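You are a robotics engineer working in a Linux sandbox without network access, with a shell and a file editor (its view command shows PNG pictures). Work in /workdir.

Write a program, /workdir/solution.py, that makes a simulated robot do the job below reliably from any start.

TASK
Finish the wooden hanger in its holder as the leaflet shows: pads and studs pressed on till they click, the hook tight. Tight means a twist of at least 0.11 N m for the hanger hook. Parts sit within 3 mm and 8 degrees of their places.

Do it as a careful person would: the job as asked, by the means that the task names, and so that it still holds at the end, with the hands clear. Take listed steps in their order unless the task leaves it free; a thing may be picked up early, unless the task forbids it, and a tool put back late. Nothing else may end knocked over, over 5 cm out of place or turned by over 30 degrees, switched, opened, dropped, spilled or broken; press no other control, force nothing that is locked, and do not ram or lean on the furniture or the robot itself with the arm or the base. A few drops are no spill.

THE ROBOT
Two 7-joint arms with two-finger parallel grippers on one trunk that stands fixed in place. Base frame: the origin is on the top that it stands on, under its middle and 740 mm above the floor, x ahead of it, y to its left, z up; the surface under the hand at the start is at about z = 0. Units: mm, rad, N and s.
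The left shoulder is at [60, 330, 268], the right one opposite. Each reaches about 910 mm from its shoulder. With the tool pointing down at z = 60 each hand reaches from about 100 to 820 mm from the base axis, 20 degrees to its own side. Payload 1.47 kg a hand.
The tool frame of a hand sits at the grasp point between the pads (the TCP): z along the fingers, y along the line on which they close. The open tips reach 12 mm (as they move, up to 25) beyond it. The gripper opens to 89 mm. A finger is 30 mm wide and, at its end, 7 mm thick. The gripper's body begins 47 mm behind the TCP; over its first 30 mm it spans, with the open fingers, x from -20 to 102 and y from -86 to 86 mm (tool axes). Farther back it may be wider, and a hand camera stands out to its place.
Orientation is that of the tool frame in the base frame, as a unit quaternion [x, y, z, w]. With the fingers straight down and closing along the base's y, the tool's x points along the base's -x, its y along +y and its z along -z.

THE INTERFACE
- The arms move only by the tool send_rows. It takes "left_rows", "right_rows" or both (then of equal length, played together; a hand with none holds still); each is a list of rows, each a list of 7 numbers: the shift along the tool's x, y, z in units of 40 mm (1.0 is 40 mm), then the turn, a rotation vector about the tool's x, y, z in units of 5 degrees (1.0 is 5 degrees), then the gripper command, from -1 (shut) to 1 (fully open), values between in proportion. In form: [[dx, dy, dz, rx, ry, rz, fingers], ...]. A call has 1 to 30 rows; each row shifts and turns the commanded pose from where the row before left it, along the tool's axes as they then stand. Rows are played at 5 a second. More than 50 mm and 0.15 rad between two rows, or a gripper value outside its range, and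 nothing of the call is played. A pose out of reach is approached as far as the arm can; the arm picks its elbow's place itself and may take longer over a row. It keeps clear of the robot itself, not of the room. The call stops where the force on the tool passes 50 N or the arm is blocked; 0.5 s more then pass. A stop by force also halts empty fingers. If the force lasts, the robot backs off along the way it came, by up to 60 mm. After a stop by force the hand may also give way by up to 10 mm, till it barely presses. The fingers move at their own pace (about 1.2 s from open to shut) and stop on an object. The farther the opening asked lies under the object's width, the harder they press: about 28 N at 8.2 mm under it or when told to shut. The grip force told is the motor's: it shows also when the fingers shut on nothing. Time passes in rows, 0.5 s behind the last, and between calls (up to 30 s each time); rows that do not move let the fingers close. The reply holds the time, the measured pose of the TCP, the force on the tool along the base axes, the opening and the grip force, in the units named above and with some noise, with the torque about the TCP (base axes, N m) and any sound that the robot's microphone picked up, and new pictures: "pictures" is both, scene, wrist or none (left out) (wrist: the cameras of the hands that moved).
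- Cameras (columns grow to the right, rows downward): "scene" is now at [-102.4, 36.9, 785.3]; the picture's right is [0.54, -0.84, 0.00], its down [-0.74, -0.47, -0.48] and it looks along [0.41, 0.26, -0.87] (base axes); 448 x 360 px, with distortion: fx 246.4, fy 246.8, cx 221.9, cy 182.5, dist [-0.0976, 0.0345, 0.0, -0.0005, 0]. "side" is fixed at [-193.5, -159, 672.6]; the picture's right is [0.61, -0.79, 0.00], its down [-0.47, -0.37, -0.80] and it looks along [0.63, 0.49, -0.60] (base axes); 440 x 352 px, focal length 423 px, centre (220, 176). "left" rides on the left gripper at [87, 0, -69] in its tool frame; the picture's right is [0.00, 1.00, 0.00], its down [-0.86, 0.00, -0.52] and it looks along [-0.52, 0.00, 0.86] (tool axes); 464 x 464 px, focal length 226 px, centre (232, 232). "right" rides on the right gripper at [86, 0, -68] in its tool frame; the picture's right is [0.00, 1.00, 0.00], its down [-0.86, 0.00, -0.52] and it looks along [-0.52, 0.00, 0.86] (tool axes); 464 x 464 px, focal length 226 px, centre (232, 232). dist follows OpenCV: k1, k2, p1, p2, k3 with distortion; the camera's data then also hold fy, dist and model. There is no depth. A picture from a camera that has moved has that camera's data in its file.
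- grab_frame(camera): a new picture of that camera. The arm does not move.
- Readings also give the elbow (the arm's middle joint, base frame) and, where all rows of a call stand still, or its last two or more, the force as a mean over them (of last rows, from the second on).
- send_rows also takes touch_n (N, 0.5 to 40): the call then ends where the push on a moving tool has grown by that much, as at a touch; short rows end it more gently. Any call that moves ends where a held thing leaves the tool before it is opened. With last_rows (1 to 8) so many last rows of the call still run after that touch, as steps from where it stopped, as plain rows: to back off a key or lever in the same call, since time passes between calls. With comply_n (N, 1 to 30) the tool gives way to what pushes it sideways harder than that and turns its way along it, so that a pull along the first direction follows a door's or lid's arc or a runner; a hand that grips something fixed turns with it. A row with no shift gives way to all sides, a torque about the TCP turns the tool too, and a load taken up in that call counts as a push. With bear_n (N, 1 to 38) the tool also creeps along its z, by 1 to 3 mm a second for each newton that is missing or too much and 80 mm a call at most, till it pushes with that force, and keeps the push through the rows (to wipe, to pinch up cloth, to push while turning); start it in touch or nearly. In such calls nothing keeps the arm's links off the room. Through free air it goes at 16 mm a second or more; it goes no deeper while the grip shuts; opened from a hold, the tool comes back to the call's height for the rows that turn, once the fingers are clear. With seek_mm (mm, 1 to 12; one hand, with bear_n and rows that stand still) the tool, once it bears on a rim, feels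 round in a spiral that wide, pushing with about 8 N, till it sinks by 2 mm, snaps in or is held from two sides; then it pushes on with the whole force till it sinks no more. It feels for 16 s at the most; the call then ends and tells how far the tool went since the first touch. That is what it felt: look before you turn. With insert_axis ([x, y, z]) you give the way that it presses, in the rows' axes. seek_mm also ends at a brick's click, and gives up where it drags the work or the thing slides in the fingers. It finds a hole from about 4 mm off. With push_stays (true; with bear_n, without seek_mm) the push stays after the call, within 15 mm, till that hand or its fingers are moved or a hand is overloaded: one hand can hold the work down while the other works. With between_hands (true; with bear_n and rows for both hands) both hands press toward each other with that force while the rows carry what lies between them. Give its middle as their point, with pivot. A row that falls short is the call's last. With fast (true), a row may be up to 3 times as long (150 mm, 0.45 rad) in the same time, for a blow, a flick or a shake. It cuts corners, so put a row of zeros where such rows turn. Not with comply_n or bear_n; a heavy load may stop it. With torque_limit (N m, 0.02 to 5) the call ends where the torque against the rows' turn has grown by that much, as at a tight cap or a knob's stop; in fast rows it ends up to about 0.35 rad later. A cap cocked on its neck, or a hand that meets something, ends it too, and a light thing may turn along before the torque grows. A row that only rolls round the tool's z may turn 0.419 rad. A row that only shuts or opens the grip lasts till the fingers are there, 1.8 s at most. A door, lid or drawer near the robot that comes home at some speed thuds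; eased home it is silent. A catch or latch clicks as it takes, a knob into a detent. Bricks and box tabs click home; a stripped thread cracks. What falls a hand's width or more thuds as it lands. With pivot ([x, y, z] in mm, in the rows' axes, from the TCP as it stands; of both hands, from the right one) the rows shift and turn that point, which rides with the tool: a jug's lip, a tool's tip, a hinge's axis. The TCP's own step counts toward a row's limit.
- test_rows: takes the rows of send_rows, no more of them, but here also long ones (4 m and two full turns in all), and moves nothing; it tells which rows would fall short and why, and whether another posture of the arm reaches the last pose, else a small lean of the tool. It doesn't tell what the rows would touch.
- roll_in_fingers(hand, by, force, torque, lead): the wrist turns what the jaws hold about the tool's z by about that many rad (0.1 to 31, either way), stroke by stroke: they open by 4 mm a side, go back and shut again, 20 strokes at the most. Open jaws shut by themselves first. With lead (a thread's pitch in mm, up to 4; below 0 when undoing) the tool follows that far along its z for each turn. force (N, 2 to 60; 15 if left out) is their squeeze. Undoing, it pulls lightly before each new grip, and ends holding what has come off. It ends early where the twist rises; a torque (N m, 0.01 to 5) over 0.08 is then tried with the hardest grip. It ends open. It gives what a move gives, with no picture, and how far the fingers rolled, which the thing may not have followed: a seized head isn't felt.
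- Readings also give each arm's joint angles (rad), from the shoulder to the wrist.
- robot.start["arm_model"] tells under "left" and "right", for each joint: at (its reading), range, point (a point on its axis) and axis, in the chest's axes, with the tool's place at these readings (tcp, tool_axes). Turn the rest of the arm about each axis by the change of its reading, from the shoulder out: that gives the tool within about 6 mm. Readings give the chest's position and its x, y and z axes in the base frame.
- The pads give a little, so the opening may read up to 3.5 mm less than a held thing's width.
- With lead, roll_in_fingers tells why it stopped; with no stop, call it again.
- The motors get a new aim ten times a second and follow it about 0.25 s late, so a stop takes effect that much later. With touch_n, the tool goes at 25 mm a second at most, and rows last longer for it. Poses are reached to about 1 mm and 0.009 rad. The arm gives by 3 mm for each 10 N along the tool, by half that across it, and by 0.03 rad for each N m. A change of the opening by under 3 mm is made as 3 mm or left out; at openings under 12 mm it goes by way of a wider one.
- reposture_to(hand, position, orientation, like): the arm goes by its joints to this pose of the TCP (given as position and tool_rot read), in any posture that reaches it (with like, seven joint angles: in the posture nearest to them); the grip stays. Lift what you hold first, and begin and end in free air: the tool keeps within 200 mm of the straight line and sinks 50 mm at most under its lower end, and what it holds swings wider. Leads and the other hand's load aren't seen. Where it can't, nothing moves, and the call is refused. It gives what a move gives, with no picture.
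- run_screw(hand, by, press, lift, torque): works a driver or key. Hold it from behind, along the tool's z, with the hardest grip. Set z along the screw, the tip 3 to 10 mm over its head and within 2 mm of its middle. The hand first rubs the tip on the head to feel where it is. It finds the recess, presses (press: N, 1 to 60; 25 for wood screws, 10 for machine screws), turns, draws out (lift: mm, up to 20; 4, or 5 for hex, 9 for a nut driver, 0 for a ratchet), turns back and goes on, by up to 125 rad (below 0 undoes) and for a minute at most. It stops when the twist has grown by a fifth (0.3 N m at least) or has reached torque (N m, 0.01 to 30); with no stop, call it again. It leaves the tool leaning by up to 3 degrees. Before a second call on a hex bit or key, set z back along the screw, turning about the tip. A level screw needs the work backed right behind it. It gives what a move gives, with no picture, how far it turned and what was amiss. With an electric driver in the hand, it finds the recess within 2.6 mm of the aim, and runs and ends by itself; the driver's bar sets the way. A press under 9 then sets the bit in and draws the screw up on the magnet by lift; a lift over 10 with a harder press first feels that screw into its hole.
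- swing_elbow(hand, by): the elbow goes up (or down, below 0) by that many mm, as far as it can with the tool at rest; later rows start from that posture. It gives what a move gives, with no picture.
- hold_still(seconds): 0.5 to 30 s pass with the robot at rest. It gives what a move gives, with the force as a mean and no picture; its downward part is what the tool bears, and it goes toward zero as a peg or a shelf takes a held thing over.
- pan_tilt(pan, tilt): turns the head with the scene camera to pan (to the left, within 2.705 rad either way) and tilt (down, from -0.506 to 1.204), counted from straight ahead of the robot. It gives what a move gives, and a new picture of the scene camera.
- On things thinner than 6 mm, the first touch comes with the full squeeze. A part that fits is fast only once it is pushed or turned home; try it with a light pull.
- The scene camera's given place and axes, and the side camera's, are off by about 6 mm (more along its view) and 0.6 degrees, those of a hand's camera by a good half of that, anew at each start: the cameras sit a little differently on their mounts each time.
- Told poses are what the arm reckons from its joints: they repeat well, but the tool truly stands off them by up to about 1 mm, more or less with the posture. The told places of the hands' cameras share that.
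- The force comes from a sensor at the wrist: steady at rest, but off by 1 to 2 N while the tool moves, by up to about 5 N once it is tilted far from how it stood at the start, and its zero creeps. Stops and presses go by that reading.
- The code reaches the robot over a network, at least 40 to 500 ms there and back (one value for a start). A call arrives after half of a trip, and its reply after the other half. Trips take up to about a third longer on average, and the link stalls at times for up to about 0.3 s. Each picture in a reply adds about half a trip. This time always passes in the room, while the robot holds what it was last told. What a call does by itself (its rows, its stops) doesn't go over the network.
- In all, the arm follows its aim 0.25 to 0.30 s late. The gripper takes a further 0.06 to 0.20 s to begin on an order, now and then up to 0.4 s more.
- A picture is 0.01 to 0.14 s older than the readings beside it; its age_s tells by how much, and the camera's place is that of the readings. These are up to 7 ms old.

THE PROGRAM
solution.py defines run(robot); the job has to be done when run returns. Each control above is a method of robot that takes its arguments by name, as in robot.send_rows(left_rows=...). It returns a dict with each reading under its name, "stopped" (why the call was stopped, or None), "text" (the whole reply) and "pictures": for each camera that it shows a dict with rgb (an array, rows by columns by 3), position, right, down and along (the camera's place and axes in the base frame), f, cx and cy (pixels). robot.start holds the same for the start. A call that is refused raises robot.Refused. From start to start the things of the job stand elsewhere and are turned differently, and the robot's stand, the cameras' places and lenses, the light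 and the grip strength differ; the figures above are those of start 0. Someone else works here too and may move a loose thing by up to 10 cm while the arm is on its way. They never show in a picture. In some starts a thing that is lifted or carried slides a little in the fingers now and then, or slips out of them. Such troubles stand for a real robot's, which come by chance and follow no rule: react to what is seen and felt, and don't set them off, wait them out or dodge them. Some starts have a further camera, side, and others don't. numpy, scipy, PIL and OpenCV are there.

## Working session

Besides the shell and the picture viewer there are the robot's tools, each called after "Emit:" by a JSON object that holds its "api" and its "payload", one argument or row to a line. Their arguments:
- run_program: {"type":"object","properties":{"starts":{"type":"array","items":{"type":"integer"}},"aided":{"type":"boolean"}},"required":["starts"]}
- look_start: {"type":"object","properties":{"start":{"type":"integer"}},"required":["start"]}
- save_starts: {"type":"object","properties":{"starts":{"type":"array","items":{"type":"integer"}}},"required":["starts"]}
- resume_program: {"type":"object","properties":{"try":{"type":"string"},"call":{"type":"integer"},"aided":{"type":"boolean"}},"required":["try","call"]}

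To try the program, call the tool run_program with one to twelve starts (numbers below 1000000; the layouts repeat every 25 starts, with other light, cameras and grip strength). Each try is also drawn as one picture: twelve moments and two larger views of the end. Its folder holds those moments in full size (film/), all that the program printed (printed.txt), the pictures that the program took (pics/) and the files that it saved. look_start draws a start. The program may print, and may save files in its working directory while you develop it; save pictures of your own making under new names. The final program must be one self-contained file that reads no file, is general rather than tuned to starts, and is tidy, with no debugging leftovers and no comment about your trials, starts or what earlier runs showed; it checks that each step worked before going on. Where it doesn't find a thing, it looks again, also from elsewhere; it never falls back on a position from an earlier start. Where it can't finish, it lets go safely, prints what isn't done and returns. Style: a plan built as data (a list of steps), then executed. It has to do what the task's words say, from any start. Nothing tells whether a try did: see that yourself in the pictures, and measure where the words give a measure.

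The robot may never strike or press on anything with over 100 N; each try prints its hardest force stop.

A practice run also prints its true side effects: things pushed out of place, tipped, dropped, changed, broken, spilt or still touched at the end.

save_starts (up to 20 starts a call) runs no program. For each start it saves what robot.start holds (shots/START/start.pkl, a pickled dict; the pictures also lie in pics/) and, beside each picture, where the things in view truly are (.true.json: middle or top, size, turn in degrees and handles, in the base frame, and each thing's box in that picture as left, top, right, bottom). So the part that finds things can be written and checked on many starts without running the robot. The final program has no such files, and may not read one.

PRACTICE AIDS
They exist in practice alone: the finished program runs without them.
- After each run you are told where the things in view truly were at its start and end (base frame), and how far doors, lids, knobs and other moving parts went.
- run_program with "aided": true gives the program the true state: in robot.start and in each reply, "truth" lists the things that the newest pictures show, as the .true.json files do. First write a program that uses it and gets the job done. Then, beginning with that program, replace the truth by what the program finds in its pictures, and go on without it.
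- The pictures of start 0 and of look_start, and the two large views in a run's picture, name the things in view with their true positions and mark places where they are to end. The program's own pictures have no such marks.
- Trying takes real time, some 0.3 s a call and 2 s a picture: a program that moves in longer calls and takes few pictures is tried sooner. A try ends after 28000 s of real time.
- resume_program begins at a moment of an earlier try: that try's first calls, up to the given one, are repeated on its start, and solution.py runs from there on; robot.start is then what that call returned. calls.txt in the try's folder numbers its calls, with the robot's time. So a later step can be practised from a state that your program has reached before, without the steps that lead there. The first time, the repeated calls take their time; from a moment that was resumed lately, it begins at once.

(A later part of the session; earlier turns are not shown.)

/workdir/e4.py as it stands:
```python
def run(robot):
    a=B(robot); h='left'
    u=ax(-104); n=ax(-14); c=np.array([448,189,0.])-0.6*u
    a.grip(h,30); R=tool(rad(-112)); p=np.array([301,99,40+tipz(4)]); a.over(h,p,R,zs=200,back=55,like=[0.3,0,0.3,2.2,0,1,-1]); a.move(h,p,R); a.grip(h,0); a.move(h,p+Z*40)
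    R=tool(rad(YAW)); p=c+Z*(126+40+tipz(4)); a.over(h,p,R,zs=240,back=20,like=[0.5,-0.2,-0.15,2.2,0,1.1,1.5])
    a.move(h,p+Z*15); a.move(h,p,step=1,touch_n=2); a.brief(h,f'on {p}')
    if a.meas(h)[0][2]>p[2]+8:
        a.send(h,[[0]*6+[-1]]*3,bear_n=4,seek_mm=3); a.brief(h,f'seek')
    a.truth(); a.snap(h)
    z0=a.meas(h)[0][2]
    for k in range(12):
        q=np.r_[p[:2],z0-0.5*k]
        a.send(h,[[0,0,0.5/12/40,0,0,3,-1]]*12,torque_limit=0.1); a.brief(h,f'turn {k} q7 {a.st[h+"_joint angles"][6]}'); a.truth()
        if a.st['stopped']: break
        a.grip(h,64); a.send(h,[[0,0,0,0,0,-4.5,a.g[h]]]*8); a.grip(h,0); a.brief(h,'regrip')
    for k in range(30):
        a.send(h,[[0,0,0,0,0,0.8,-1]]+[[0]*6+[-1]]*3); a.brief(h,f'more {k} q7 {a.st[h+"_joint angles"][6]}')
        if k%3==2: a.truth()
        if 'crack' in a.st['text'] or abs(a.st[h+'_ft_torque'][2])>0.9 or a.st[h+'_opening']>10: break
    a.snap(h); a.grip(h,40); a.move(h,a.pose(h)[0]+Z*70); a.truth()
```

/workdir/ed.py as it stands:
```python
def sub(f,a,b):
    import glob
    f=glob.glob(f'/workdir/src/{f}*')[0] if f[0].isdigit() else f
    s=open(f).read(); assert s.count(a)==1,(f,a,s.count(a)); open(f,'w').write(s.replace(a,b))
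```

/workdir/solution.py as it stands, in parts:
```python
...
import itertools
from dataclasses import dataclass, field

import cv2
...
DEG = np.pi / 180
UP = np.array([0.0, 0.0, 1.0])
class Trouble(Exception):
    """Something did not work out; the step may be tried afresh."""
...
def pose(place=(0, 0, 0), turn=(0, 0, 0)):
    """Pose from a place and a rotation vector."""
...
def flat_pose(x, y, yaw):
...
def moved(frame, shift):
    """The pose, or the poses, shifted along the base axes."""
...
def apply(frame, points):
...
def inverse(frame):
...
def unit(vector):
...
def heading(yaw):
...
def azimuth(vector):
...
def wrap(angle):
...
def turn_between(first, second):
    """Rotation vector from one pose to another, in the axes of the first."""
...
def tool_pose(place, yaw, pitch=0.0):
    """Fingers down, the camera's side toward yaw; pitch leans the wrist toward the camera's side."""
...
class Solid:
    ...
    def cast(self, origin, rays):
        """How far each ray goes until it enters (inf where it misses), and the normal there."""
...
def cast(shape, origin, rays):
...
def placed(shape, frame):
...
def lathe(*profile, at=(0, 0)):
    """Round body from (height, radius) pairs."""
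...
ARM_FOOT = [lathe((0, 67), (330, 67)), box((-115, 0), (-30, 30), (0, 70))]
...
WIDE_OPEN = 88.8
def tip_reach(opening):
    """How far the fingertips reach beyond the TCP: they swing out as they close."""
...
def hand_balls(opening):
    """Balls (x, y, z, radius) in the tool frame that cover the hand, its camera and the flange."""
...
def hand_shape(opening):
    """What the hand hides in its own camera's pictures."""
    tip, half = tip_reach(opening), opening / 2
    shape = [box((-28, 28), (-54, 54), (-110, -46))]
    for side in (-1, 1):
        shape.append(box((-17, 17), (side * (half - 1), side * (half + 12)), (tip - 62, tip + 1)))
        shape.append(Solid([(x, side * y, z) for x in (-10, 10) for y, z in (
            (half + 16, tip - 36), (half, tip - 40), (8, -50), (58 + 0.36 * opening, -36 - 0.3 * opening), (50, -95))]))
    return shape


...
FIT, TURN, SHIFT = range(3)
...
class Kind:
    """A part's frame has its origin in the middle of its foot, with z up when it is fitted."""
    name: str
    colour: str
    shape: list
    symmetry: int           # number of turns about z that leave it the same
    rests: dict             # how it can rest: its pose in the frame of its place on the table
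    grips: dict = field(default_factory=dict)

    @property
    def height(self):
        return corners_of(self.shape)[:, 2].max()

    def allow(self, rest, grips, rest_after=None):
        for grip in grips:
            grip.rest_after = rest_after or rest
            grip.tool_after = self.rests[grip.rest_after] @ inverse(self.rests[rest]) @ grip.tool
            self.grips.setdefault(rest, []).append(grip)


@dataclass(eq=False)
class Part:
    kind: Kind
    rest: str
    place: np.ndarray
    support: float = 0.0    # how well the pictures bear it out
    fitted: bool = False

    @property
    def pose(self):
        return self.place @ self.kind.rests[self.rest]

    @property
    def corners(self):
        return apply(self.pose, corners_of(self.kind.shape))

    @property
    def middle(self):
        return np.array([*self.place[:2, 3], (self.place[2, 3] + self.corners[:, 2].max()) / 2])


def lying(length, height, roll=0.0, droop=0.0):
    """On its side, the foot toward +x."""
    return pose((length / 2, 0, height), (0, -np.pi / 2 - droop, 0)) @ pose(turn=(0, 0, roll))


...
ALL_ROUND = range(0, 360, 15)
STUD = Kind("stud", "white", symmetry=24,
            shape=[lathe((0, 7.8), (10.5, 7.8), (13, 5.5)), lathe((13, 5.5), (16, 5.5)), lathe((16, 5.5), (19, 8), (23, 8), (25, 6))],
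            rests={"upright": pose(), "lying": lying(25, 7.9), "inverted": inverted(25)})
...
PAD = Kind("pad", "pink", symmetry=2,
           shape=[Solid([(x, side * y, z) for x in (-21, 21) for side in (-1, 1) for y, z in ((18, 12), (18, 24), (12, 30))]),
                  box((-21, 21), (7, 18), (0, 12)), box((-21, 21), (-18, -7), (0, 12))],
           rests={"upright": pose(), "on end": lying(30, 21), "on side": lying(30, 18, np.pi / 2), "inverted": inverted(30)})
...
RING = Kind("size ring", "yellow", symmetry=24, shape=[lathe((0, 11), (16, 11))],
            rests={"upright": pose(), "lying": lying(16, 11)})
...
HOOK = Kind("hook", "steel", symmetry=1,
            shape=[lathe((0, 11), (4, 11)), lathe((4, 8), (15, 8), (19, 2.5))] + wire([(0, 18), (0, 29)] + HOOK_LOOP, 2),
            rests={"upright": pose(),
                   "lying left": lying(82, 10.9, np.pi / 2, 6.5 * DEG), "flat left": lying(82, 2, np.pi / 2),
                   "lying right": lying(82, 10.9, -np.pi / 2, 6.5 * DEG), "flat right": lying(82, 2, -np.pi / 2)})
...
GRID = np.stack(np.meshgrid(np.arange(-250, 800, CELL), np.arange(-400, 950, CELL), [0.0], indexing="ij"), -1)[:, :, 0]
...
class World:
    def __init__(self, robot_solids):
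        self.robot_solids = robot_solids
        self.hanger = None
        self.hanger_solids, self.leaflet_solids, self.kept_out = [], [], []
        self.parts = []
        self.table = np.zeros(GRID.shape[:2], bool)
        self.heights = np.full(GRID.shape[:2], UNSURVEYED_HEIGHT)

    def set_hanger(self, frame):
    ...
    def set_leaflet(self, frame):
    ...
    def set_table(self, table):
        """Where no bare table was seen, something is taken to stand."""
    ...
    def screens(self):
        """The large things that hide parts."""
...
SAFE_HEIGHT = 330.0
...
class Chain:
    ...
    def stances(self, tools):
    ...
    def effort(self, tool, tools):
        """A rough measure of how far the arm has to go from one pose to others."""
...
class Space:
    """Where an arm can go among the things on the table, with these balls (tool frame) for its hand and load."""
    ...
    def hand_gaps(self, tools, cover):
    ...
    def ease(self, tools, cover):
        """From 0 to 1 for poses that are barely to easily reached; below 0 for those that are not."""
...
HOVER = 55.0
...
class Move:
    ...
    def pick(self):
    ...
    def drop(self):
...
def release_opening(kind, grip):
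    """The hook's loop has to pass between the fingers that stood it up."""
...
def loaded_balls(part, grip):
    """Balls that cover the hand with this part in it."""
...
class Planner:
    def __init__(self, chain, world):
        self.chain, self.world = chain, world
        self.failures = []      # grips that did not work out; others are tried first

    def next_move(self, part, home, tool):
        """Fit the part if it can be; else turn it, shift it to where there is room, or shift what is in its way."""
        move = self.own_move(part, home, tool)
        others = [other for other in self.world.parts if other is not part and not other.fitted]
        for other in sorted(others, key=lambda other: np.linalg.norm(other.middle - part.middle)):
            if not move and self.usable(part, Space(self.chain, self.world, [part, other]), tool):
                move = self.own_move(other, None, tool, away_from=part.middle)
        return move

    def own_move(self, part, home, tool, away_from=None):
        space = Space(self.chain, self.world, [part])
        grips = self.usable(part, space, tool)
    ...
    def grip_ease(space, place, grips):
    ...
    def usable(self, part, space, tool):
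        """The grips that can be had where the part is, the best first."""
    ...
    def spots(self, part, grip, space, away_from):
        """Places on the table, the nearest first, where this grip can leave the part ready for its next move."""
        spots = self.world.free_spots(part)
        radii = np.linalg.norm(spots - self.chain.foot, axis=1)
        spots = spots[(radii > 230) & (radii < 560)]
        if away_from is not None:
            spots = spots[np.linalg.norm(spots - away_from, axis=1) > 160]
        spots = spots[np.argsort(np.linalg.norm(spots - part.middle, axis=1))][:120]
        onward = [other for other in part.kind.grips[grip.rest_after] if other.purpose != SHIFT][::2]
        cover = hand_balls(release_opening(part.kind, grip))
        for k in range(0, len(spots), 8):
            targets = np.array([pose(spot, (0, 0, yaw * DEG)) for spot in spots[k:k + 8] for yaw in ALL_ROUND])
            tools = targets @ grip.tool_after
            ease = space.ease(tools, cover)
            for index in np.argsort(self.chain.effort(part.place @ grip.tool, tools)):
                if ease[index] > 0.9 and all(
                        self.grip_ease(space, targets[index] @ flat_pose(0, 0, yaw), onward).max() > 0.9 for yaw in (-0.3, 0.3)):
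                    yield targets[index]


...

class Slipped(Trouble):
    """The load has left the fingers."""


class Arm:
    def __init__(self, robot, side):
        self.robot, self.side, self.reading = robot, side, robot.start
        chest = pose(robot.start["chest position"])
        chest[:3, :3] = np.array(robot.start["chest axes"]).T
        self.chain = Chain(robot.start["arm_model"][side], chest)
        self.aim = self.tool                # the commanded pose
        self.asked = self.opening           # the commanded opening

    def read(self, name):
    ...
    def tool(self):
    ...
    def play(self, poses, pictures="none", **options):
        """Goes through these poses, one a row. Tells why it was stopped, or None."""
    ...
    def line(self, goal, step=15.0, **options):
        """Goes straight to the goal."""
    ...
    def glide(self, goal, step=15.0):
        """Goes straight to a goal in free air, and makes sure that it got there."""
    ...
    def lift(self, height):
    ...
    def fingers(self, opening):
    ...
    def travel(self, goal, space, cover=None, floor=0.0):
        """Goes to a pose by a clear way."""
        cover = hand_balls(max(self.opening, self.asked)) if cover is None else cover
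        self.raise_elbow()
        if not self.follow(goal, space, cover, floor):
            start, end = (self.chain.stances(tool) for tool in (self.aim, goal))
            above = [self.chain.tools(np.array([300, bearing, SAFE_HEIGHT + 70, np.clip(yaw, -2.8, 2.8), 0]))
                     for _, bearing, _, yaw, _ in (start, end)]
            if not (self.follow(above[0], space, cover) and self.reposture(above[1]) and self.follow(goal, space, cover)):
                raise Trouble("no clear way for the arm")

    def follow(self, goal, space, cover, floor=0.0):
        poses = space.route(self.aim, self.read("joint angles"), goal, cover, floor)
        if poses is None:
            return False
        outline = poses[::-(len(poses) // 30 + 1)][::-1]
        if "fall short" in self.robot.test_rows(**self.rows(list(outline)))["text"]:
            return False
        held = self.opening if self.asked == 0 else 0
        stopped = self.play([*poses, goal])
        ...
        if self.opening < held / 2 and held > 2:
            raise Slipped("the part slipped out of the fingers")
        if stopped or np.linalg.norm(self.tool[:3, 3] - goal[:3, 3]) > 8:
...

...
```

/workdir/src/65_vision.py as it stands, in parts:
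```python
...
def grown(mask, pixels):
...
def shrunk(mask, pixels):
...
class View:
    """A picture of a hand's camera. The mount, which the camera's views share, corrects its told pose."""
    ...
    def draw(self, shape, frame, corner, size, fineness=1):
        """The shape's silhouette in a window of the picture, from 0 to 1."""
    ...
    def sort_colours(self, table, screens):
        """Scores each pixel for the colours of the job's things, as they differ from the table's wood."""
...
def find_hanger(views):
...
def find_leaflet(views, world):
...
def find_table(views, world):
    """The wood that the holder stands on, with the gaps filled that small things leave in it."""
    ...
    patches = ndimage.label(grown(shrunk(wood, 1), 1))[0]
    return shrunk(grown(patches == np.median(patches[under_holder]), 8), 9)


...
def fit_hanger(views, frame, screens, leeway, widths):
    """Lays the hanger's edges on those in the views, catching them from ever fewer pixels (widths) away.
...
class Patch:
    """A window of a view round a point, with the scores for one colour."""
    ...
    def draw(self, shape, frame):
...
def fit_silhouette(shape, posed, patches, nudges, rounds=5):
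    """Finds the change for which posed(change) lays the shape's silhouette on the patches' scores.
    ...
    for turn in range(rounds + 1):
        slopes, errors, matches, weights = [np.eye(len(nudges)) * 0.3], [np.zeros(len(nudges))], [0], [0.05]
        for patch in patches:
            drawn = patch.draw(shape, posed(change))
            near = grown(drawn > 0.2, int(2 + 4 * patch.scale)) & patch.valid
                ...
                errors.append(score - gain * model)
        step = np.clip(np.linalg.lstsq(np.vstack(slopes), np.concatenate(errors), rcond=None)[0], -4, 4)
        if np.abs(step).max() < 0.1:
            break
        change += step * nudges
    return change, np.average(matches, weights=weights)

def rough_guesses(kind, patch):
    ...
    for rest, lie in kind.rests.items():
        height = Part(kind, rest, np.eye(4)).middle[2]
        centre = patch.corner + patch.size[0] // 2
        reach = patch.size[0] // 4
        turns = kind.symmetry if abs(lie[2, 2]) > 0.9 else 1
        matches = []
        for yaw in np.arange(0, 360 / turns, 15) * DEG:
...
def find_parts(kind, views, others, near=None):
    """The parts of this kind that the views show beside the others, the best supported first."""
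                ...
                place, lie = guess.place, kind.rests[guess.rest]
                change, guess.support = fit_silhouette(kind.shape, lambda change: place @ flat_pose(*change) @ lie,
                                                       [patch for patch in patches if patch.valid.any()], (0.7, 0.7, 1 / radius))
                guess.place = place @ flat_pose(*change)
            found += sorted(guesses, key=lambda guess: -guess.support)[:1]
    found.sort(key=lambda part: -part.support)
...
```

View /workdir/v/a.png

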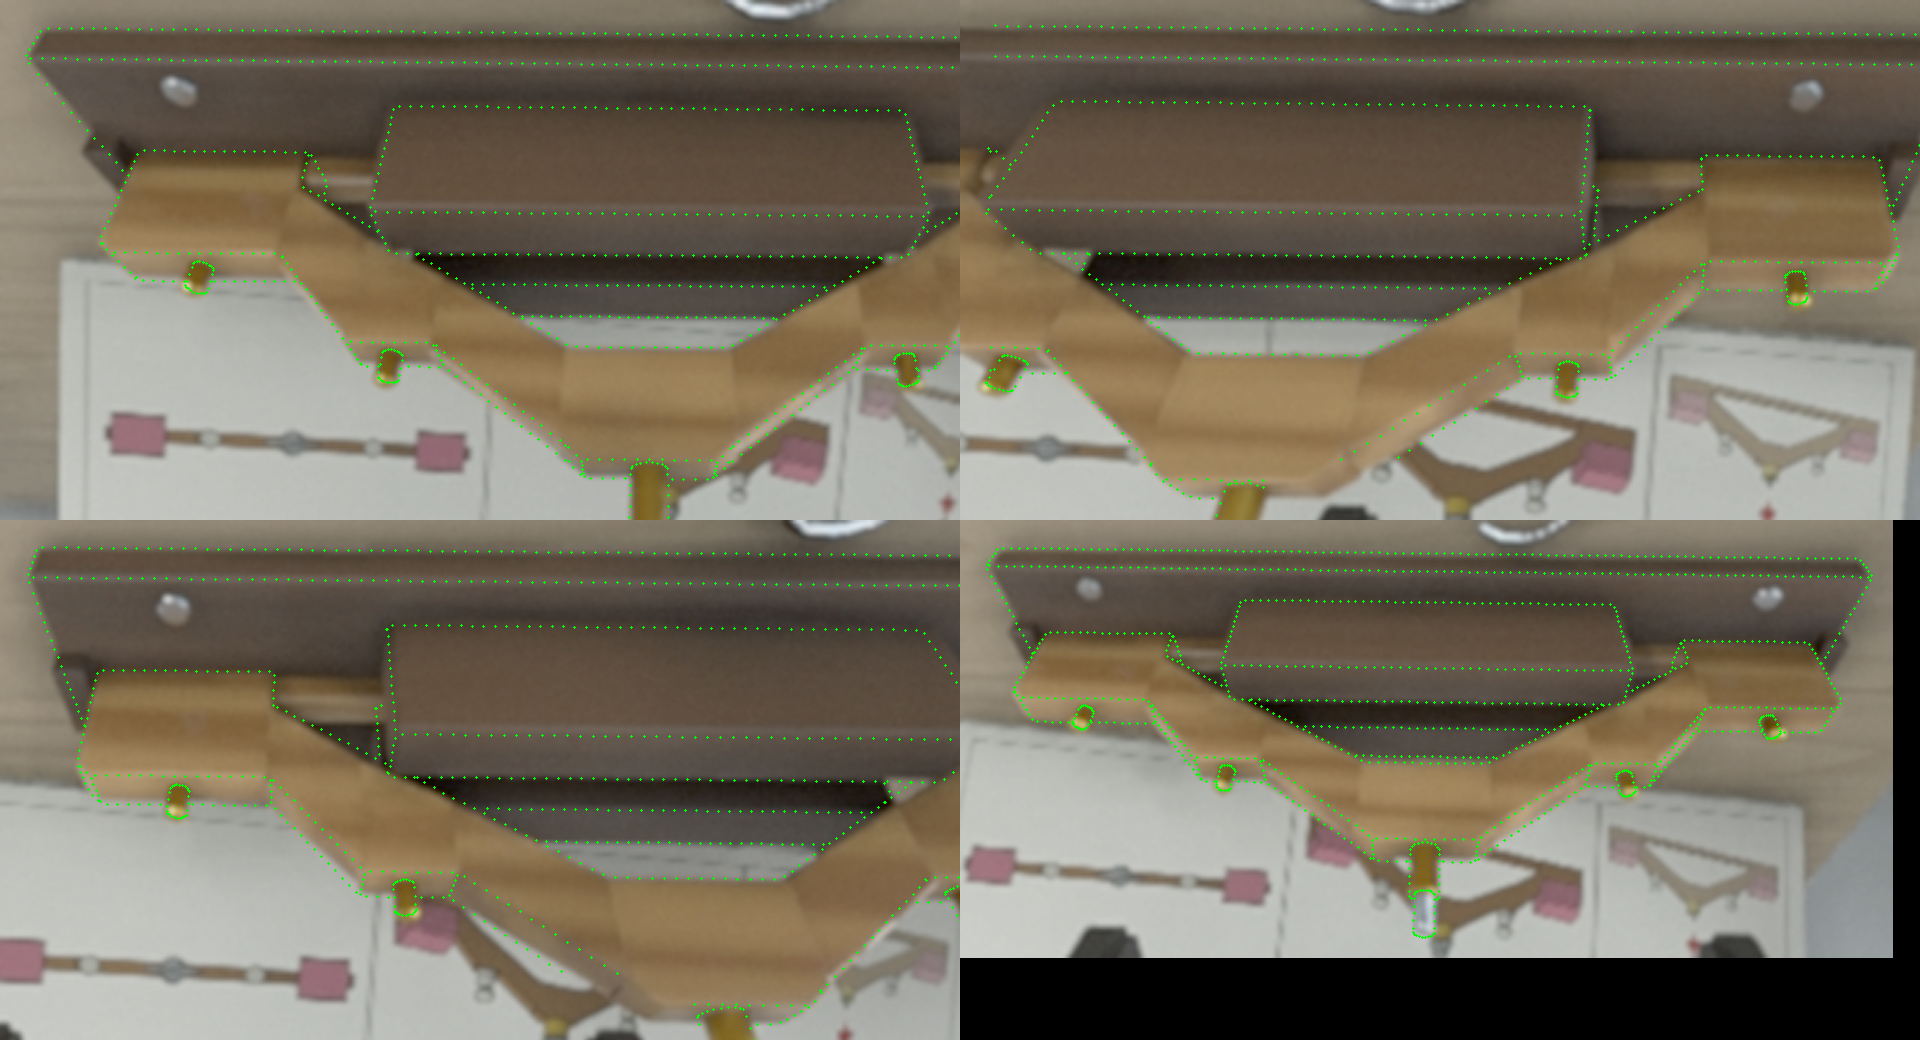

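```bash
cd /workdir && cat e5.py | cut -c1-260; grep -h -i "seek\|felt\|snap\|torque\|twist" runs/010*/printed.txt runs/007*/printed.txt | cut -c1-330 | head -14
```

```text
def run(robot):
    a=B(robot); h='left'
    u=ax(-104); n=ax(-14); c=np.array([448,189,0.])-0.6*u
    a.grip(h,30); R=tool(rad(68)); p=np.array([301,99,40+tipz(4)]); a.over(h,p,R,zs=200,back=55,like=[0.3,0,0.3,2.2,0,1,2]); a.move(h,p,R); a.grip(h,0); a.move(h,p+Z*40); a.snap(h)
    for YAW,off in ((80,2*u+1*n),(35,-2.5*u-1*n)):
        R=tool(rad(YAW)); p=c+Z*(126+40+tipz(4)); a.over(h,p,R,zs=240,back=20,like=[0.5,-0.2,-0.15,2.2,0,1.1,1.5])
        a.move(h,p+Z*15+off); a.snap(h); a.move(h,p+off,step=1,touch_n=2); a.brief(h,f'on {p}')
        for t in range(3):
          if a.meas(h)[0][2]>p[2]+6:
            a.send(h,[[0]*6+[-1]]*3,bear_n=5,seek_mm=4); a.brief(h,f'seek')
        a.truth(); a.snap(h)
        a.move(h,np.r_[p[:2],a.meas(h)[0][2]],R); a.truth()
        for k in range(12):
            a.send(h,[[0,0,0.5/12/40,0,0,3,-1]]*12,torque_limit=0.1); a.brief(h,f'turn {k} q7 {a.st[h+"_joint angles"][6]}')
            if a.st['stopped']: break
            a.grip(h,64); a.send(h,[[0,0,0,0,0,-4.5,a.g[h]]]*8); a.grip(h,0)
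        a.truth()
        for j in range(3):
            a.send(h,[[0,0,0,0,0,0.6,-1]]+[[0]*6+[-1]]*3); a.brief(h,f'more {j} q7 {a.st[h+"_joint angles"][6]}')
        a.truth(); a.snap(h)
        if YAW!=80: break
        for j in range(9):
            a.send(h,[[0,0,-0.5/12/40,0,0,-3,-1]]*12)
            if j<8: a.grip(h,64); a.send(h,[[0,0,0,0,0,4.5,a.g[h]]]*8); a.grip(h,0)
        a.truth(); a.move(h,a.pose(h)[0]+Z*3,quiet=False); a.truth();  a.move(h,a.pose(h)[0]+Z*15,step=5,quiet=False); a.truth()
    a.grip(h,40); a.move(h,a.pose(h)[0]+Z*70); a.truth()
seek [447.6, 190.3, 194.1] F [0.1, 0.2, 0.0] T [-0.04, 0.01, 0.02] o 4.0 25.2 | the left tool went since the first touch: [-2.0, 3.2, -7.6] / stopped in row 3 (left hand): it sank and bears again, or is held from two sides; the commanded pose is now the measured one
turn 7 q7 -1.381 [448.1, 189.5, 193.6] F [0.1, 0.6, -0.1] T [-0.09, 0.04, 0.07] o 3.2 25.3 | stopped in row 12 (left hand): the torque grew by the amount asked; the commanded pose is now the measured one
seek [449.5, 189.4, 193.0] F [-0.1, 0.1, 0.4] T [-0.03, -0.05, -0.01] o 4.0 25.8 | the left tool went since the first touch: [0.7, -2.4, -7.5] / stopped in row 3 (left hand): it sank and bears again, or is held from two sides; the commanded pose is now the measured one
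turn 7 q7 -2.049 [447.7, 189.5, 192.6] F [-0.7, -0.2, -0.2] T [0.02, -0.03, 0.04] o 3.5 25.3 | stopped in row 12 (left hand): the torque grew by the amount asked; the commanded pose is now the measured one
seek [431.93638613 124.57236378 109.95205193] [431.6, 125.3, 109.3] F [-0.7, -0.8, 0.6] T [0.02, -0.02, 0.0] o 15.7 28.0 | the left tool went since the first touch: [-1.7, 3.5, -9.4] / heard: snap / stopped in row 3 (left hand): it sank and bears again, or is held from two sides; the commanded pose is now the measured one
bear 20 [478.1, 309.8, 92.2] F [-7.6, -0.2, 18.9] T [-0.06, 0.24, 0.03] o 8.0 3.9 | heard: snap
```

```bash
cd /workdir && python3 - <<'E'
from ed import sub
sub('50','''    def __init__(self, chain, world):
        self.chain, self.world = chain, world
''','''    """Plans for one arm's chain. Parts are left where the chain of the fitting arm can go on with them."""

    def __init__(self, chain, fitter, world):
        self.chain, self.fitter, self.world = chain, fitter, world
''')
sub('50','''    def next_move(self, part, home, tool):
        """Fit the part if it can be; else turn it, shift it to where there is room, or shift what is in its way."""
        move = self.own_move(part, home, tool)
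        others = [other for other in self.world.parts if other is not part and not other.fitted]
        for other in sorted(others, key=lambda other: np.linalg.norm(other.middle - part.middle)):
            if not move and self.usable(part, Space(self.chain, self.world, [part, other]), tool):
                move = self.own_move(other, None, tool, away_from=part.middle)
        return move

    def own_move(self, part, home, tool, away_from=None):
''','''    def clearing_move(self, part, tool):
        """Shifts another part that is in the way."""
        others = [other for other in self.world.parts if other is not part and not other.fitted]
        for other in sorted(others, key=lambda other: np.linalg.norm(other.middle - part.middle)):
            if self.usable(part, Space(self.chain, self.world, [part, other]), tool):
                move = self.next_move(other, tool, away_from=part.middle)
                if move:
                    return move
        return None

    def next_move(self, part, tool, home=None, away_from=None):
        """Fits the part if it can; else turns it, or shifts it to where there is room. Without a home it only shifts."""
''')
sub('50','spots - self.chain.foot','spots - self.fitter.foot')
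sub('50','self.grip_ease(space, targets[index] @ flat_pose(0, 0, yaw), onward).max() > 0.9 for','self.grip_ease(later, targets[index] @ flat_pose(0, 0, yaw), onward).max() > 0.9 for')
sub('50','        cover = hand_balls(release_opening(part.kind, grip))\n','        cover, later = hand_balls(release_opening(part.kind, grip)), Space(self.fitter, self.world, [part])\n')
sub('15','    fitted: bool = False\n','    views: list = field(default_factory=list)       # close views since it was last touched\n    fitted: bool = False\n')
sub('30','''        self.table = np.zeros(GRID.shape[:2], bool)
''','''        self.table = (np.linalg.norm(GRID - foot, axis=2) < 300) & (GRID[..., 0] > foot[0])
''')
sub('30','''    def __init__(self, robot_solids):
''','''    """At first only the table round the arm's foot is known, and the hands have to keep high."""

    def __init__(self, robot_solids, foot):
''')
sub('65','return shrunk(grown(patches == np.median(patches[under_holder]), 8), 9)','return np.pad(shrunk(grown(patches == np.median(patches[under_holder]), 8), 9)[1:-1, 1:-1], 1)')
sub('65','[0], [0.05]','[0], [0.05 * len(patches)]')
sub('65','''                change, guess.support = fit_silhouette(kind.shape, lambda change: place @ flat_pose(*change) @ lie,
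                                                       [patch for patch in patches if patch.valid.any()], (0.7, 0.7, 1 / radius))
                guess.place = place @ flat_pose(*change)
''','''                change, guess.support = fit_silhouette(kind.shape, lambda change: place @ flat_pose(*change) @ lie,
                                                       patches, (0.7, 0.7, 1 / radius))
                guess.place = place @ flat_pose(*change)
''')
sub('65','''        for patch in patches:
            drawn = patch.draw(shape, posed(change))''','''        for patch in [patch for patch in patches if patch.valid.any()]:
            drawn = patch.draw(shape, posed(change))''')
sub('65','''        step = np.clip(np.linalg.lstsq(np.vstack(slopes), np.concatenate(errors), rcond=None)[0], -4, 4)
        if np.abs(step).max() < 0.1:
            break
        change += step * nudges
    return change, np.average(matches, weights=weights)''','''        support = np.average(matches, weights=weights)
        step = np.clip(np.linalg.lstsq(np.vstack(slopes), np.concatenate(errors), rcond=None)[0], -4, 4)
        if np.abs(step).max() < 0.1 or support < min(0.1 + 0.1 * turn, 0.3):
            break
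        change += step * nudges
    return change, support''')
E
cat > src/70_eyes.py <<'E'

# ---------------------------------------------------------------- looking with a hand's camera

SURE = 0.6      # support from which a part counts as seen
KIT = {PAD: 2, RING: 1, HOOK: 1, STUD: 2}
# Radius, bearing, yaw and pitch (degrees) of the stances from which the table is surveyed.
SURVEY = [(270, 85, 0, -8), (270, 40, 0, -12), (270, -5, 0, -12), (270, -50, 0, -12),
          (290, -45, -110, 5), (250, 0, -160, 0), (280, 45, 110, 5)]


class Eyes:
    def __init__(self, arm, world):
        self.arm, self.world, self.mount = arm, world, np.eye(4)
        self.lens = apply(inverse(arm.tool), [arm.reading["pictures"][arm.side]["position"]])[0]
        self.surveys = 0

    def shoot(self):
        self.arm.rest(1, pictures="wrist")
        view = View(self.arm.reading["pictures"][self.arm.side], self.arm.tool, self.arm.opening, self.mount)
        view.sort_colours(self.world.table, self.world.screens())
        return view

    def look_at(self, point, distance, unlike=(), yaw=None):
        """A view of the point from a clear place near by: from another side than other views, or with this yaw of the tool."""
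        arm, space = self.arm, Space(self.arm.chain, self.world)
        choices = np.array(list(itertools.product(np.array(ALL_ROUND) * DEG, np.array((-15, 0, 15, 30)) * DEG, (1, 1.3, 1.7, 2.2))))
        sight = np.array([-np.sin(20 * DEG), 0, np.cos(20 * DEG)])
        tools = np.array([tool_pose(point, way, pitch) @ pose(-self.lens - far * distance * sight) for way, pitch, far in choices])
        eyes = apply(tools, [self.lens])[:, 0]
        rays = unit(eyes - point)
        costs = arm.chain.effort(arm.aim, tools) + 3 * choices[:, 2]
        for aside in (10 * heading(way * np.pi / 2) for way in range(4)):
            costs += 1.5 * (cast(self.world.screens(), point + aside, rays)[0] < choices[:, 2] * distance)
        for view in unlike:
            costs += 12 * np.maximum(0, rays @ unit(view.eye - point) - np.cos(45 * DEG))
        if yaw is not None:
            costs += 4 * np.abs(wrap(choices[:, 0] - yaw)) + 2 * np.abs(choices[:, 1])
        cover = hand_balls(WIDE_OPEN)
        costs[(space.ease(tools, cover) < 0.8) | (space.hand_gaps(moved(tools, -25 * UP), cover) < 5)] = np.inf
        for index in [index for index in np.argsort(costs)[:12:3] if np.isfinite(costs[index])]:
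            try:
                arm.travel(tools[index], space)
            except NoWay:
                continue
            return self.shoot()
        raise Trouble("found no place to look from")

    def survey(self):
        """Views from high above; each survey takes them from other places."""
        swerve = (0, 14, -14, 7, -7)[self.surveys % 5]
        self.surveys += 1
        views = []
        for radius, bearing, yaw, pitch in SURVEY:
            stance = np.array([radius + 2 * swerve, (bearing + swerve) * DEG, SAFE_HEIGHT, yaw * DEG, pitch * DEG])
            try:
                self.arm.travel(self.arm.chain.tools(stance), Space(self.arm.chain, self.world))
            except NoWay:
                continue
            if not views:
                self.arm.fingers(WIDE_OPEN)
            views.append(self.shoot())
        if not views:
            raise Trouble("could not survey the table")
        return views

    def learn_table(self):
        """Finds the hanger, the leaflet, the bare table and the parts, and corrects the camera's mount."""
        world, views = self.world, self.survey()
        leeway = [10, 10, 0.05] + [3] * 3 + [0.01] * 3
        frame = find_hanger(views)
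        if frame is None:
            raise Trouble("the hanger was not found")
        world.set_hanger(fit_hanger(views, frame, world.robot_solids, leeway, (4, 2.5, 1.5, 1)))
        leaflet = find_leaflet(views, world)
        if leaflet is None:
            raise Trouble("the leaflet was not found")
        world.set_leaflet(leaflet)
        world.set_table(find_table(views, world))
        self.gather_parts(views)
        for side in (2, 1, 0, -1):
            yaw = azimuth(world.hanger[:, 0]) + side * np.pi / 2
            views.append(self.look_at(world.hanger[:3, 3] + 140 * UP + 15 * heading(yaw), 150, yaw=yaw))
        world.set_hanger(fit_hanger(views, world.hanger, world.robot_solids + world.leaflet_solids, leeway, (3, 2, 1.2, 1)))

    def gather_parts(self, views):
        """Replaces what is known of the loose parts by what these views show."""
        world = self.world
        for view in views:
            view.sort_colours(world.table, world.screens())
        world.parts = [part for part in world.parts if part.fitted]
        for kind, count in KIT.items():
            missing = count - sum(part.kind is kind for part in world.parts)
            if missing:
                world.parts += [part for part in find_parts(kind, views, world.parts) if part.support > 0.45][:missing]

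    def find_again(self, part, views, near):
        """Moves the part to where the views show one like it; tells whether they do."""
        found = find_parts(part.kind, views, [other for other in self.world.parts if other is not part], near)
        if not found or found[0].support < SURE:
            return False
        part.rest, part.place, part.support = found[0].rest, found[0].place, found[0].support
        return True

    def study(self, part):
        """Finds how the part lies, from two close views. If it has gone, looks round for it."""
        for attempt in range(3):
            while len(part.views) < 2:
                part.views.append(self.look_at(part.middle, 165 + part.kind.height / 2, unlike=part.views))
            if self.find_again(part, part.views, part.middle):
                return
            views, part.views = part.views, []
            if attempt == 2 or not (self.find_again(part, views[-1:], None)
                                    or self.find_again(part, [self.look_at(part.middle, 340, unlike=views)], None)):
                break
        self.world.parts.remove(part)
        raise Trouble(f"the {part.kind.name} is not where it was")

    def confirm(self, part):
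        """A last look before gripping: whether the part still lies as it did."""
        rest, middle, view = part.rest, part.middle, self.shoot()
        patch = Patch(view, view.bare, part.kind.colour, middle, part.kind.height)
        drawn = patch.draw(part.kind.shape, part.pose)
        shown = (drawn * patch.valid).sum()
        if shown > 0.3 * drawn.sum() and (drawn * patch.score).sum() < 0.2 * shown:
            part.views = [view]
            return False
        part.views = part.views[-2:] + [view]
        if not self.find_again(part, part.views, middle) or np.linalg.norm(part.middle - middle) > 2.5:
            part.views = [view]
            return False
        return part.rest == rest

E
cat > src/80_job.py <<'E'

# ---------------------------------------------------------------- moving parts

class Hand:
    """An arm with its camera and its planner."""

    def __init__(self, arm, fitter, world, parking):
        self.arm, self.world, self.parking = arm, world, arm.chain.tools(np.array(parking))
        self.eyes, self.planner = Eyes(arm, world), Planner(arm.chain, fitter.chain, world)
        self.load = None        # the move under way while a part is in the fingers

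    def space(self, *without):
        return Space(self.arm.chain, self.world, without)

    def park(self):
        self.arm.travel(self.parking, self.space())

    def take(self, move):
        """Picks the part up and carries it to just above its target."""
        arm, part, grip = self.arm, move.part, move.grip
        arm.fingers(grip.opening)
        self.planner.failures.append(grip)
        arm.travel(moved(move.pick, HOVER * UP), self.space())
        place = part.place
        if not self.eyes.confirm(part):
            raise Trouble(f"the {part.kind.name} does not lie as it seemed to")
        part.place = part.turned_like(place)
        if np.linalg.norm(turn_between(place, part.place)) > 10 * DEG:
            raise Trouble(f"the {part.kind.name} is not turned as it seemed to be")
        part.views = []
        self.lower(move.pick, force=5)
        if arm.tool[2, 3] > move.pick[2, 3] + 3:
            arm.lift(HOVER)
            raise Trouble(f"the fingers met something on their way to the {part.kind.name}")
        arm.fingers(0)
        if abs(arm.opening - grip.width) > grip.slack:
            opening = arm.opening
            arm.fingers(grip.opening)
            arm.lift(HOVER)
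            raise Trouble(f"the fingers closed to {opening} mm on the {part.kind.name}")
        self.load = move
        arm.lift(HOVER)
        self.carry(moved(move.drop, HOVER * UP))
        self.planner.failures.remove(grip)

    def lower(self, goal, force):
        """Goes down to a pose from above it, stopping at a touch."""
        arm = self.arm
        arm.glide(moved(goal, (arm.aim[2, 3] - goal[2, 3]) * UP))
        if not arm.line(moved(goal, 12 * UP), step=4, touch_n=force):
            arm.line(goal, step=2, touch_n=force)

    def carry(self, goal):
        arm, part, grip = self.arm, self.load.part, self.load.grip
        try:
            if arm.opening < min(grip.width / 2, 5):
                raise Slipped("the part slipped out of the fingers")
            arm.travel(goal, self.space(part), loaded_balls(part, grip))
        except Slipped:
            part.place, self.load = flat_pose(*(arm.tool @ inverse(grip.tool))[:2, 3], 0), None
            raise

    def put_down(self):
        """Sets the load on the table, from above its target."""
        arm, move = self.arm, self.load
        self.lower(moved(move.drop, -2 * UP), force=2.5)
        arm.glide(moved(arm.tool, 0.5 * UP))
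        self.let_go()
        move.part.views = [self.eyes.look_at(move.part.middle, 165 + move.part.kind.height / 2)]

    def let_go(self):
        move, self.load = self.load, None
        move.part.place, move.part.rest = move.target, move.grip.rest_after
        self.arm.fingers(release_opening(move.part.kind, move.grip))
        self.arm.lift(HOVER)

    def put_back(self):
        """Returns a load that could not be brought to its target to where it was taken from."""
        part, grip = self.load.part, self.load.grip
        self.load = Move(part, replace(grip, purpose=SHIFT, rest_after=part.rest, tool_after=grip.tool), part.place)
        self.carry(moved(self.load.drop, HOVER * UP))
        self.put_down()


# ---------------------------------------------------------------- fitting parts

def clicked(arm):
    return "heard" in arm.reading and any(sound in str(arm.reading["heard"]) for sound in ("snap", "click"))


def set_on(hand, sunk, feel):
    """Lowers the load onto its pin, feeling for it where need be, until it is within sunk mm of home.

    Tells whether it clicked in.
    """
    arm, seat = hand.arm, hand.load.drop
    hand.eyes.shoot()
    arm.line(moved(seat, (hand.load.part.kind is RING) * 16 * UP + 18 * UP), step=4, touch_n=4)
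    hand.eyes.shoot()
    arm.line(moved(seat, -3 * UP), step=1.2, touch_n=2.5)
    click = clicked(arm)
    for _ in range(3):
        if click or arm.tool[2, 3] < seat[2, 3] + sunk:
            return click
        arm.rest(3, bear_n=feel, seek_mm=4)
        click = clicked(arm)
    if click or arm.tool[2, 3] < seat[2, 3] + sunk:
        return click
    arm.lift(HOVER)
    raise Trouble(f"the {hand.load.part.kind.name} did not go onto its pin")


def press_on(hand):
    """Sets a stud or a pad on its pin and presses on it with the shut fingers till it clicks."""
    arm, move = hand.arm, hand.load
    click = set_on(hand, sunk=4.5, feel=8)
    hand.let_go()
    arm.fingers(0)
    top = moved(move.drop, (move.target[2, 3] + move.part.kind.height + tip_reach(0) - move.drop[2, 3]) * UP)
    hand.lower(moved(top, -4 * UP), force=3)
    for force in (20, 30, 38):
        if click or abs(arm.tool[2, 3] - top[2, 3] - 1) > 3:
            break
        arm.rest(6, bear_n=force)
        click = clicked(arm)
    height = arm.tool[2, 3] - top[2, 3]
    arm.lift(HOVER)
    if not click:
        raise Trouble(f"the {move.part.kind.name} did not click; its top was felt {height:.1f} mm above home")


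def slip_on(hand):
    """Slips the ring over the post."""
    set_on(hand, sunk=8, feel=5)
    hand.arm.line(moved(hand.arm.tool, -10 * UP), step=1.2, touch_n=2.5)
    hand.let_go()


TIGHT = 0.2                 # N m: safely over the 0.11 asked
TIGHTENING_ANGLE = 7 * DEG  # the hook comes tight this far past whole turns from where it was set on


def screw_on(hand):
    """Sets the hook on the thread and turns it by its loop, half a turn at a time, until it is tight."""
    arm, move = hand.arm, hand.load
    set_on(hand, sunk=6.5, feel=5)
    start = moved(move.drop, (arm.tool[2, 3] - move.drop[2, 3]) * UP)
    arm.glide(start)
    for stroke in range(12):
        arm.rest(3)
        unloaded = arm.read("ft_torque")[2]
        angles = np.r_[np.arange(10, 170, 10), np.arange(170, 181, 2.5)] if stroke < 8 else np.arange(2.5, 181, 2.5)
        if arm.play([start @ pose((0, 0, angle / 400), (0, 0, angle * DEG)) for angle in angles], torque_limit=0.1):
            for _ in range(12):
                arm.play([arm.aim @ pose(turn=(0, 0, 1.5 * DEG))] * 5)
                if arm.read("ft_torque")[2] - unloaded >= TIGHT:
                    hand.let_go()
                    return
        start = arm.aim @ pose(turn=(0, 0, np.pi))
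        arm.fingers(64)
        arm.play([arm.aim @ pose(turn=(0, 0, -share * np.pi / 8)) for share in range(1, 9)] + [start])
        arm.fingers(0)
    hand.let_go()
    raise Trouble("the hook did not come tight")


# ---------------------------------------------------------------- the plan

@dataclass(frozen=True)
class Step:
    title: str
    kind: Kind
    home: np.ndarray        # in the hanger's frame
    fit: Callable


PLAN = [
    Step("press on the left stud", STUD, pose((-67, 0, 78)), press_on),
    Step("press on the right stud", STUD, pose((67, 0, 78)), press_on),
    Step("press on the left pad", PAD, pose((-124, 0, 38)), press_on),
    Step("press on the right pad", PAD, pose((124, 0, 38)), press_on),
    Step("slip the size ring over the post", RING, pose((0, 0, 110)), slip_on),
    Step("screw the hook tight", HOOK, pose((0, 0, 126), (0, 0, TIGHTENING_ANGLE)), screw_on),
]
MOVES_PER_STEP = 16


class Job:
    """The left hand does the work; the right one only shifts parts that the left cannot get at."""

    def __init__(self, robot):
        left, right = Arm(robot, "left"), Arm(robot, "right")
        mast = lathe((0, 90), (900, 90), at=robot.start["pictures"]["scene"]["position"][:2])
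        feet = [solid for arm in (left, right) for solid in placed(ARM_FOOT, pose(arm.chain.foot))]
        self.world = World(feet + [mast], left.chain.foot)
        self.worker = Hand(left, left, self.world, parking=(380, 80 * DEG, SAFE_HEIGHT, 0, 0))
        self.helper = Hand(right, left, self.world, parking=(300, -20 * DEG, SAFE_HEIGHT, 110 * DEG, 0))

    def prepare(self):
        self.helper.park()
        for attempts_left in (2, 1, 0):
            try:
                return self.worker.eyes.learn_table()
            except Trouble:
                if not attempts_left:
                    raise

    def loose(self, kind, home):
        """The loose parts of this kind: those under way first, then the nearest."""
        parts = [part for part in self.world.parts if part.kind is kind and not part.fitted]
        return sorted(parts, key=lambda part: (not part.views, np.linalg.norm(part.middle - home[:3, 3])))

    def choose(self, step):
        """The hand and the move that bring the step nearer."""
        worker, helper, home = self.worker, self.helper, self.world.hanger @ step.home
        if not self.loose(step.kind, home):
            worker.eyes.gather_parts(worker.eyes.survey())
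        for part in self.loose(step.kind, home):
            worker.eyes.study(part)
            move = worker.planner.next_move(part, worker.arm.aim, home) or worker.planner.clearing_move(part, worker.arm.aim)
            if move:
                worker.eyes.study(move.part) if move.part is not part else None
                return worker, move
            move = helper.planner.next_move(part, helper.arm.aim)
            if move:
                return helper, move
            part.views = part.views[-1:]
        raise Trouble(f"found no {step.kind.name} that the fingers can get at")

    def do(self, step):
        for _ in range(MOVES_PER_STEP):
            try:
                self.unload()
                hand, move = self.choose(step)
                if hand is self.helper:
                    self.worker.park()
                hand.take(move)
                if move.grip.purpose == FIT:
                    step.fit(hand)
                    move.part.fitted = True
                    return
                hand.put_down()
            except Trouble as trouble:
                print(f"{step.title}: {trouble}")
        raise Trouble(f"could not {step.title}")

    def unload(self):
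        """Puts back what the hands still hold, and gets the helper out of the way."""
        for hand in (self.helper, self.worker):
            if hand.load:
                hand.put_back()
        if np.linalg.norm((self.helper.arm.tool - self.helper.parking)[:3, 3]) > 20:
            self.helper.park()
            for part in self.world.parts:
                part.views = []


def run(robot):
    job, steps = Job(robot), list(PLAN)
    try:
        job.prepare()
        while steps:
            job.do(steps[0])
            steps.pop(0)
    except (Trouble, robot.Refused) as trouble:
        print(f"Stopped: {trouble}")
    for tidy_up in (job.unload, job.worker.park):
        try:
            tidy_up()
        except (Trouble, robot.Refused) as trouble:
            print(f"While clearing the hands: {trouble}")
    print("Not done: " + "; ".join(step.title for step in steps) if steps else "The hanger is finished.")
E
python3 - <<'E'
from ed import sub
sub('00','from dataclasses import dataclass, field\n','from dataclasses import dataclass, field, replace\nfrom typing import Callable\n')
sub('60','''class Slipped(Trouble):''','''class NoWay(Trouble):
    """No clear way leads to a pose."""


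class Slipped(Trouble):''')
sub('60','raise Trouble("no clear way for the arm")','raise NoWay("no clear way for the arm")')
sub('15','''

def lying(''','''
    @property
    def symmetry(self):
        """The number of turns on the table that leave it the same."""
        if abs(self.kind.rests[self.rest][2, 2]) > 0.9:
            return self.kind.symmetry
        return 2 if len(self.kind.shape) == 1 else 1

    def turned_like(self, place):
        """Its place, turned as near to the given one as its symmetry allows."""
        pitch = 2 * np.pi / self.symmetry
        yaw = turn_between(self.place, place)[2]
        return self.place @ flat_pose(0, 0, yaw if self.symmetry > 2 else pitch * round(yaw / pitch))


def lying(''')
sub('65','''        height = Part(kind, rest, np.eye(4)).middle[2]
''','''        resting = Part(kind, rest, np.eye(4))
        height, turns = resting.middle[2], resting.symmetry
''')
sub('65','        turns = kind.symmetry if abs(lie[2, 2]) > 0.9 else 1\n','')
E
cat > dev.py <<'E'


# ======================= development wrapper (not part of the final program)
import pickle,time,traceback
np.set_printoptions(suppress=True,linewidth=220,precision=1)
_log=[None]; _n=[0]; _job=[None]
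def L(*a): print(*a,file=_log[0],flush=True)
_print=print
def print(*a,**k):
    _print(*a,**k)
    if 'file' not in k: L('!!',*a)
def _fp(T): return np.r_[T[:2,3],azimuth(T[:,0])/DEG]
def _d(c,t): s=c.stances(t); return f'r{s[0]:.0f}b{s[1]/DEG:.0f}z{s[2]:.0f}y{s[3]/DEG:.0f}p{s[4]/DEG:.0f}'
def _wrap(cls,name,after=None,before=None):
    f=getattr(cls,name)
    def g(self,*a,**k):
        if before: before(self,*a,**k)
        r=f(self,*a,**k)
        if after: after(self,r,*a,**k)
        return r
    setattr(cls,name,g)
def _tr(arm,kind,near):
    T=[t for t in arm.reading.get('truth',[]) if t['name'].split()[-1]==kind.name.split()[-1]]
    t=min(T,key=lambda t:np.linalg.norm(t['centre']-near),default=None)
    return (t['centre'],t['yaw'],t['tilt']) if t else ''
def _shot(self,view):
    j=_job[0]; w=self.world; ld=j.worker.load or j.helper.load; view.n=_n[0]
    pickle.dump(dict(self.arm.reading,mount=self.mount.copy(),hanger=w.hanger,table=np.packbits(w.table),leaf=[s.corners for s in w.leaflet_solids],parts=[(p.kind.name,p.rest,p.place,p.fitted) for p in w.parts],
        load=ld and (ld.part.kind.name,ld.part.rest,ld.grip.tool,ld.drop)),open(f'snap{_n[0]:03d}.pkl','wb')); _n[0]+=1
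    if ld: L('  held',view.n,self.arm.tool[:3,3],self.arm.opening,_tr(self.arm,ld.part.kind,self.arm.tool[:3,3]))
_wrap(Eyes,'shoot',_shot)
_wrap(Eyes,'learn_table',lambda s,r:(L('hanger',_fp(s.world.hanger),[(t['centre'],t['yaw']) for t in s.arm.reading.get('truth',[]) if 'wooden' in t['name']],'mount',s.mount[:3,3],(turn_between(np.eye(4),s.mount)/DEG).round(2).tolist())))
_wrap(Eyes,'gather_parts',lambda s,r,v:L('parts',[x.n for x in v],*[f'{p.kind.name} {p.rest} {_fp(p.place).round()} {p.support:.2f};' for p in s.world.parts if not p.fitted]))
_wrap(Eyes,'find_again',lambda s,r,p,v,near:L(' see',[x.n for x in v],r,p.kind.name,p.rest,_fp(p.place),round(p.support,2),_tr(s.arm,p.kind,p.middle)))
_wrap(Hand,'take',before=lambda s,m:L(f't={s.arm.reading["time_s"]}',s.arm.side,['FIT','TURN','SHIFT'][m.grip.purpose],m.part.kind.name,_d(s.arm.chain,m.pick),'w',m.grip.width,m.grip.opening,'->',_d(s.arm.chain,m.drop),_fp(m.target)))
def _played(s,r,poses,pictures='none',**o):
    R=s.reading; ld=_job[0].worker.load
    if r or 'bear_n' in o or 'heard' in R or 'out of reach' in R['text']:
        ref=ld.drop if ld else poses[-1]
        L('   ',o,(s.tool-ref)[:3,3]@(_job[0].world.hanger[:3,:3] if ld else np.eye(3)),'F',s.read('wrist_force'),'o',s.opening,R.get('heard',''),(r or '')[:60].replace('the force on the tool changed by as much as was asked','touch'),'REACH' if 'out of reach' in R['text'] else '')
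_wrap(Arm,'play',_played)
_wrap(Arm,'reposture',lambda s,r,g:L('  reposture',s.side,r,_d(s.chain,g)))
_wrap(Job,'prepare',before=lambda s:_job.__setitem__(0,s))
_run=run
def run(robot):
    _log[0]=open('log.txt','w'); t=time.process_time()
    try: _run(robot)
    except Exception: L(traceback.format_exc()); raise
    L('cpu',round(time.process_time()-t))
E
cat > build.sh <<'E'
#!/bin/bash
cd /workdir; if [ "$1" = final ]; then cat src/*.py > solution.py; else cat src/*.py dev.py > solution.py; fi; python3 solution.py
E
chmod +x build.sh; ./build.sh
```

```text
(no output)
```

Emit:
{"api": "run_program", "payload": {
  "starts": [0],
  "aided": true
}}

```text
start 0: the program ran to its end; ended at 742 s after 424 calls; force stops 0; side effects: none; picture: runs/014_start0/film.png
truly, at the start (base frame, mm): size ring middle [333.0, 132.0, 8.0], turned -180.0 degrees; shoulder pad middle [246.0, 373.0, 15.0], turned -76.0 degrees; strap stud middle [205.0, 100.0, 8.0], turned 107.0 degrees; shoulder pad middle [333.0, 385.0, 15.0], turned -147.0 degrees; strap stud middle [294.0, 221.0, 8.0], turned -5.0 degrees; hanger hook middle [382.0, 224.0, 7.0], turned 137.0 degrees; small wooden hanger middle [448.0, 189.0, 75.0], turned -104.0 degrees; hanger leaflet middle [611.0, 125.0, 133.0], turned -111.0 degrees
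truly, at the end (base frame, mm): size ring middle [333.0, 132.0, 8.0], turned -180.0 degrees; shoulder pad middle [246.0, 373.0, 15.0], turned -76.0 degrees; strap stud middle [205.0, 100.0, 8.0], turned 107.0 degrees; shoulder pad middle [333.0, 385.0, 15.0], turned -147.0 degrees; strap stud middle [276.0, -85.0, 8.0], turned -80.0 degrees; hanger hook middle [382.0, 224.0, 7.0], turned 137.0 degrees; small blue t-shirt middle [330.0, -326.0, 24.0], its own corners (two of the hem, then the upper outer ends) [[319.0, -301.0, 2.0], [289.0, -247.0, 3.0], [311.0, -244.0, 4.0], [374.0, -383.0, 1.0]], the middle of its top edge [366.0, -212.0, 2.0], 26% lying open; folded orange t-shirt middle [221.0, -651.0, 30.0], turned -103.0 degrees; folded white t-shirt middle [226.0, -659.0, 10.0], turned -105.0 degrees
press on the left stud: the stud is not turned as it seemed to be
Stopped: could not press on the left stud
Not done: press on the left stud; press on the right stud; press on the left pad; press on the right pad; slip the size ring over the post; screw the hook tight
```

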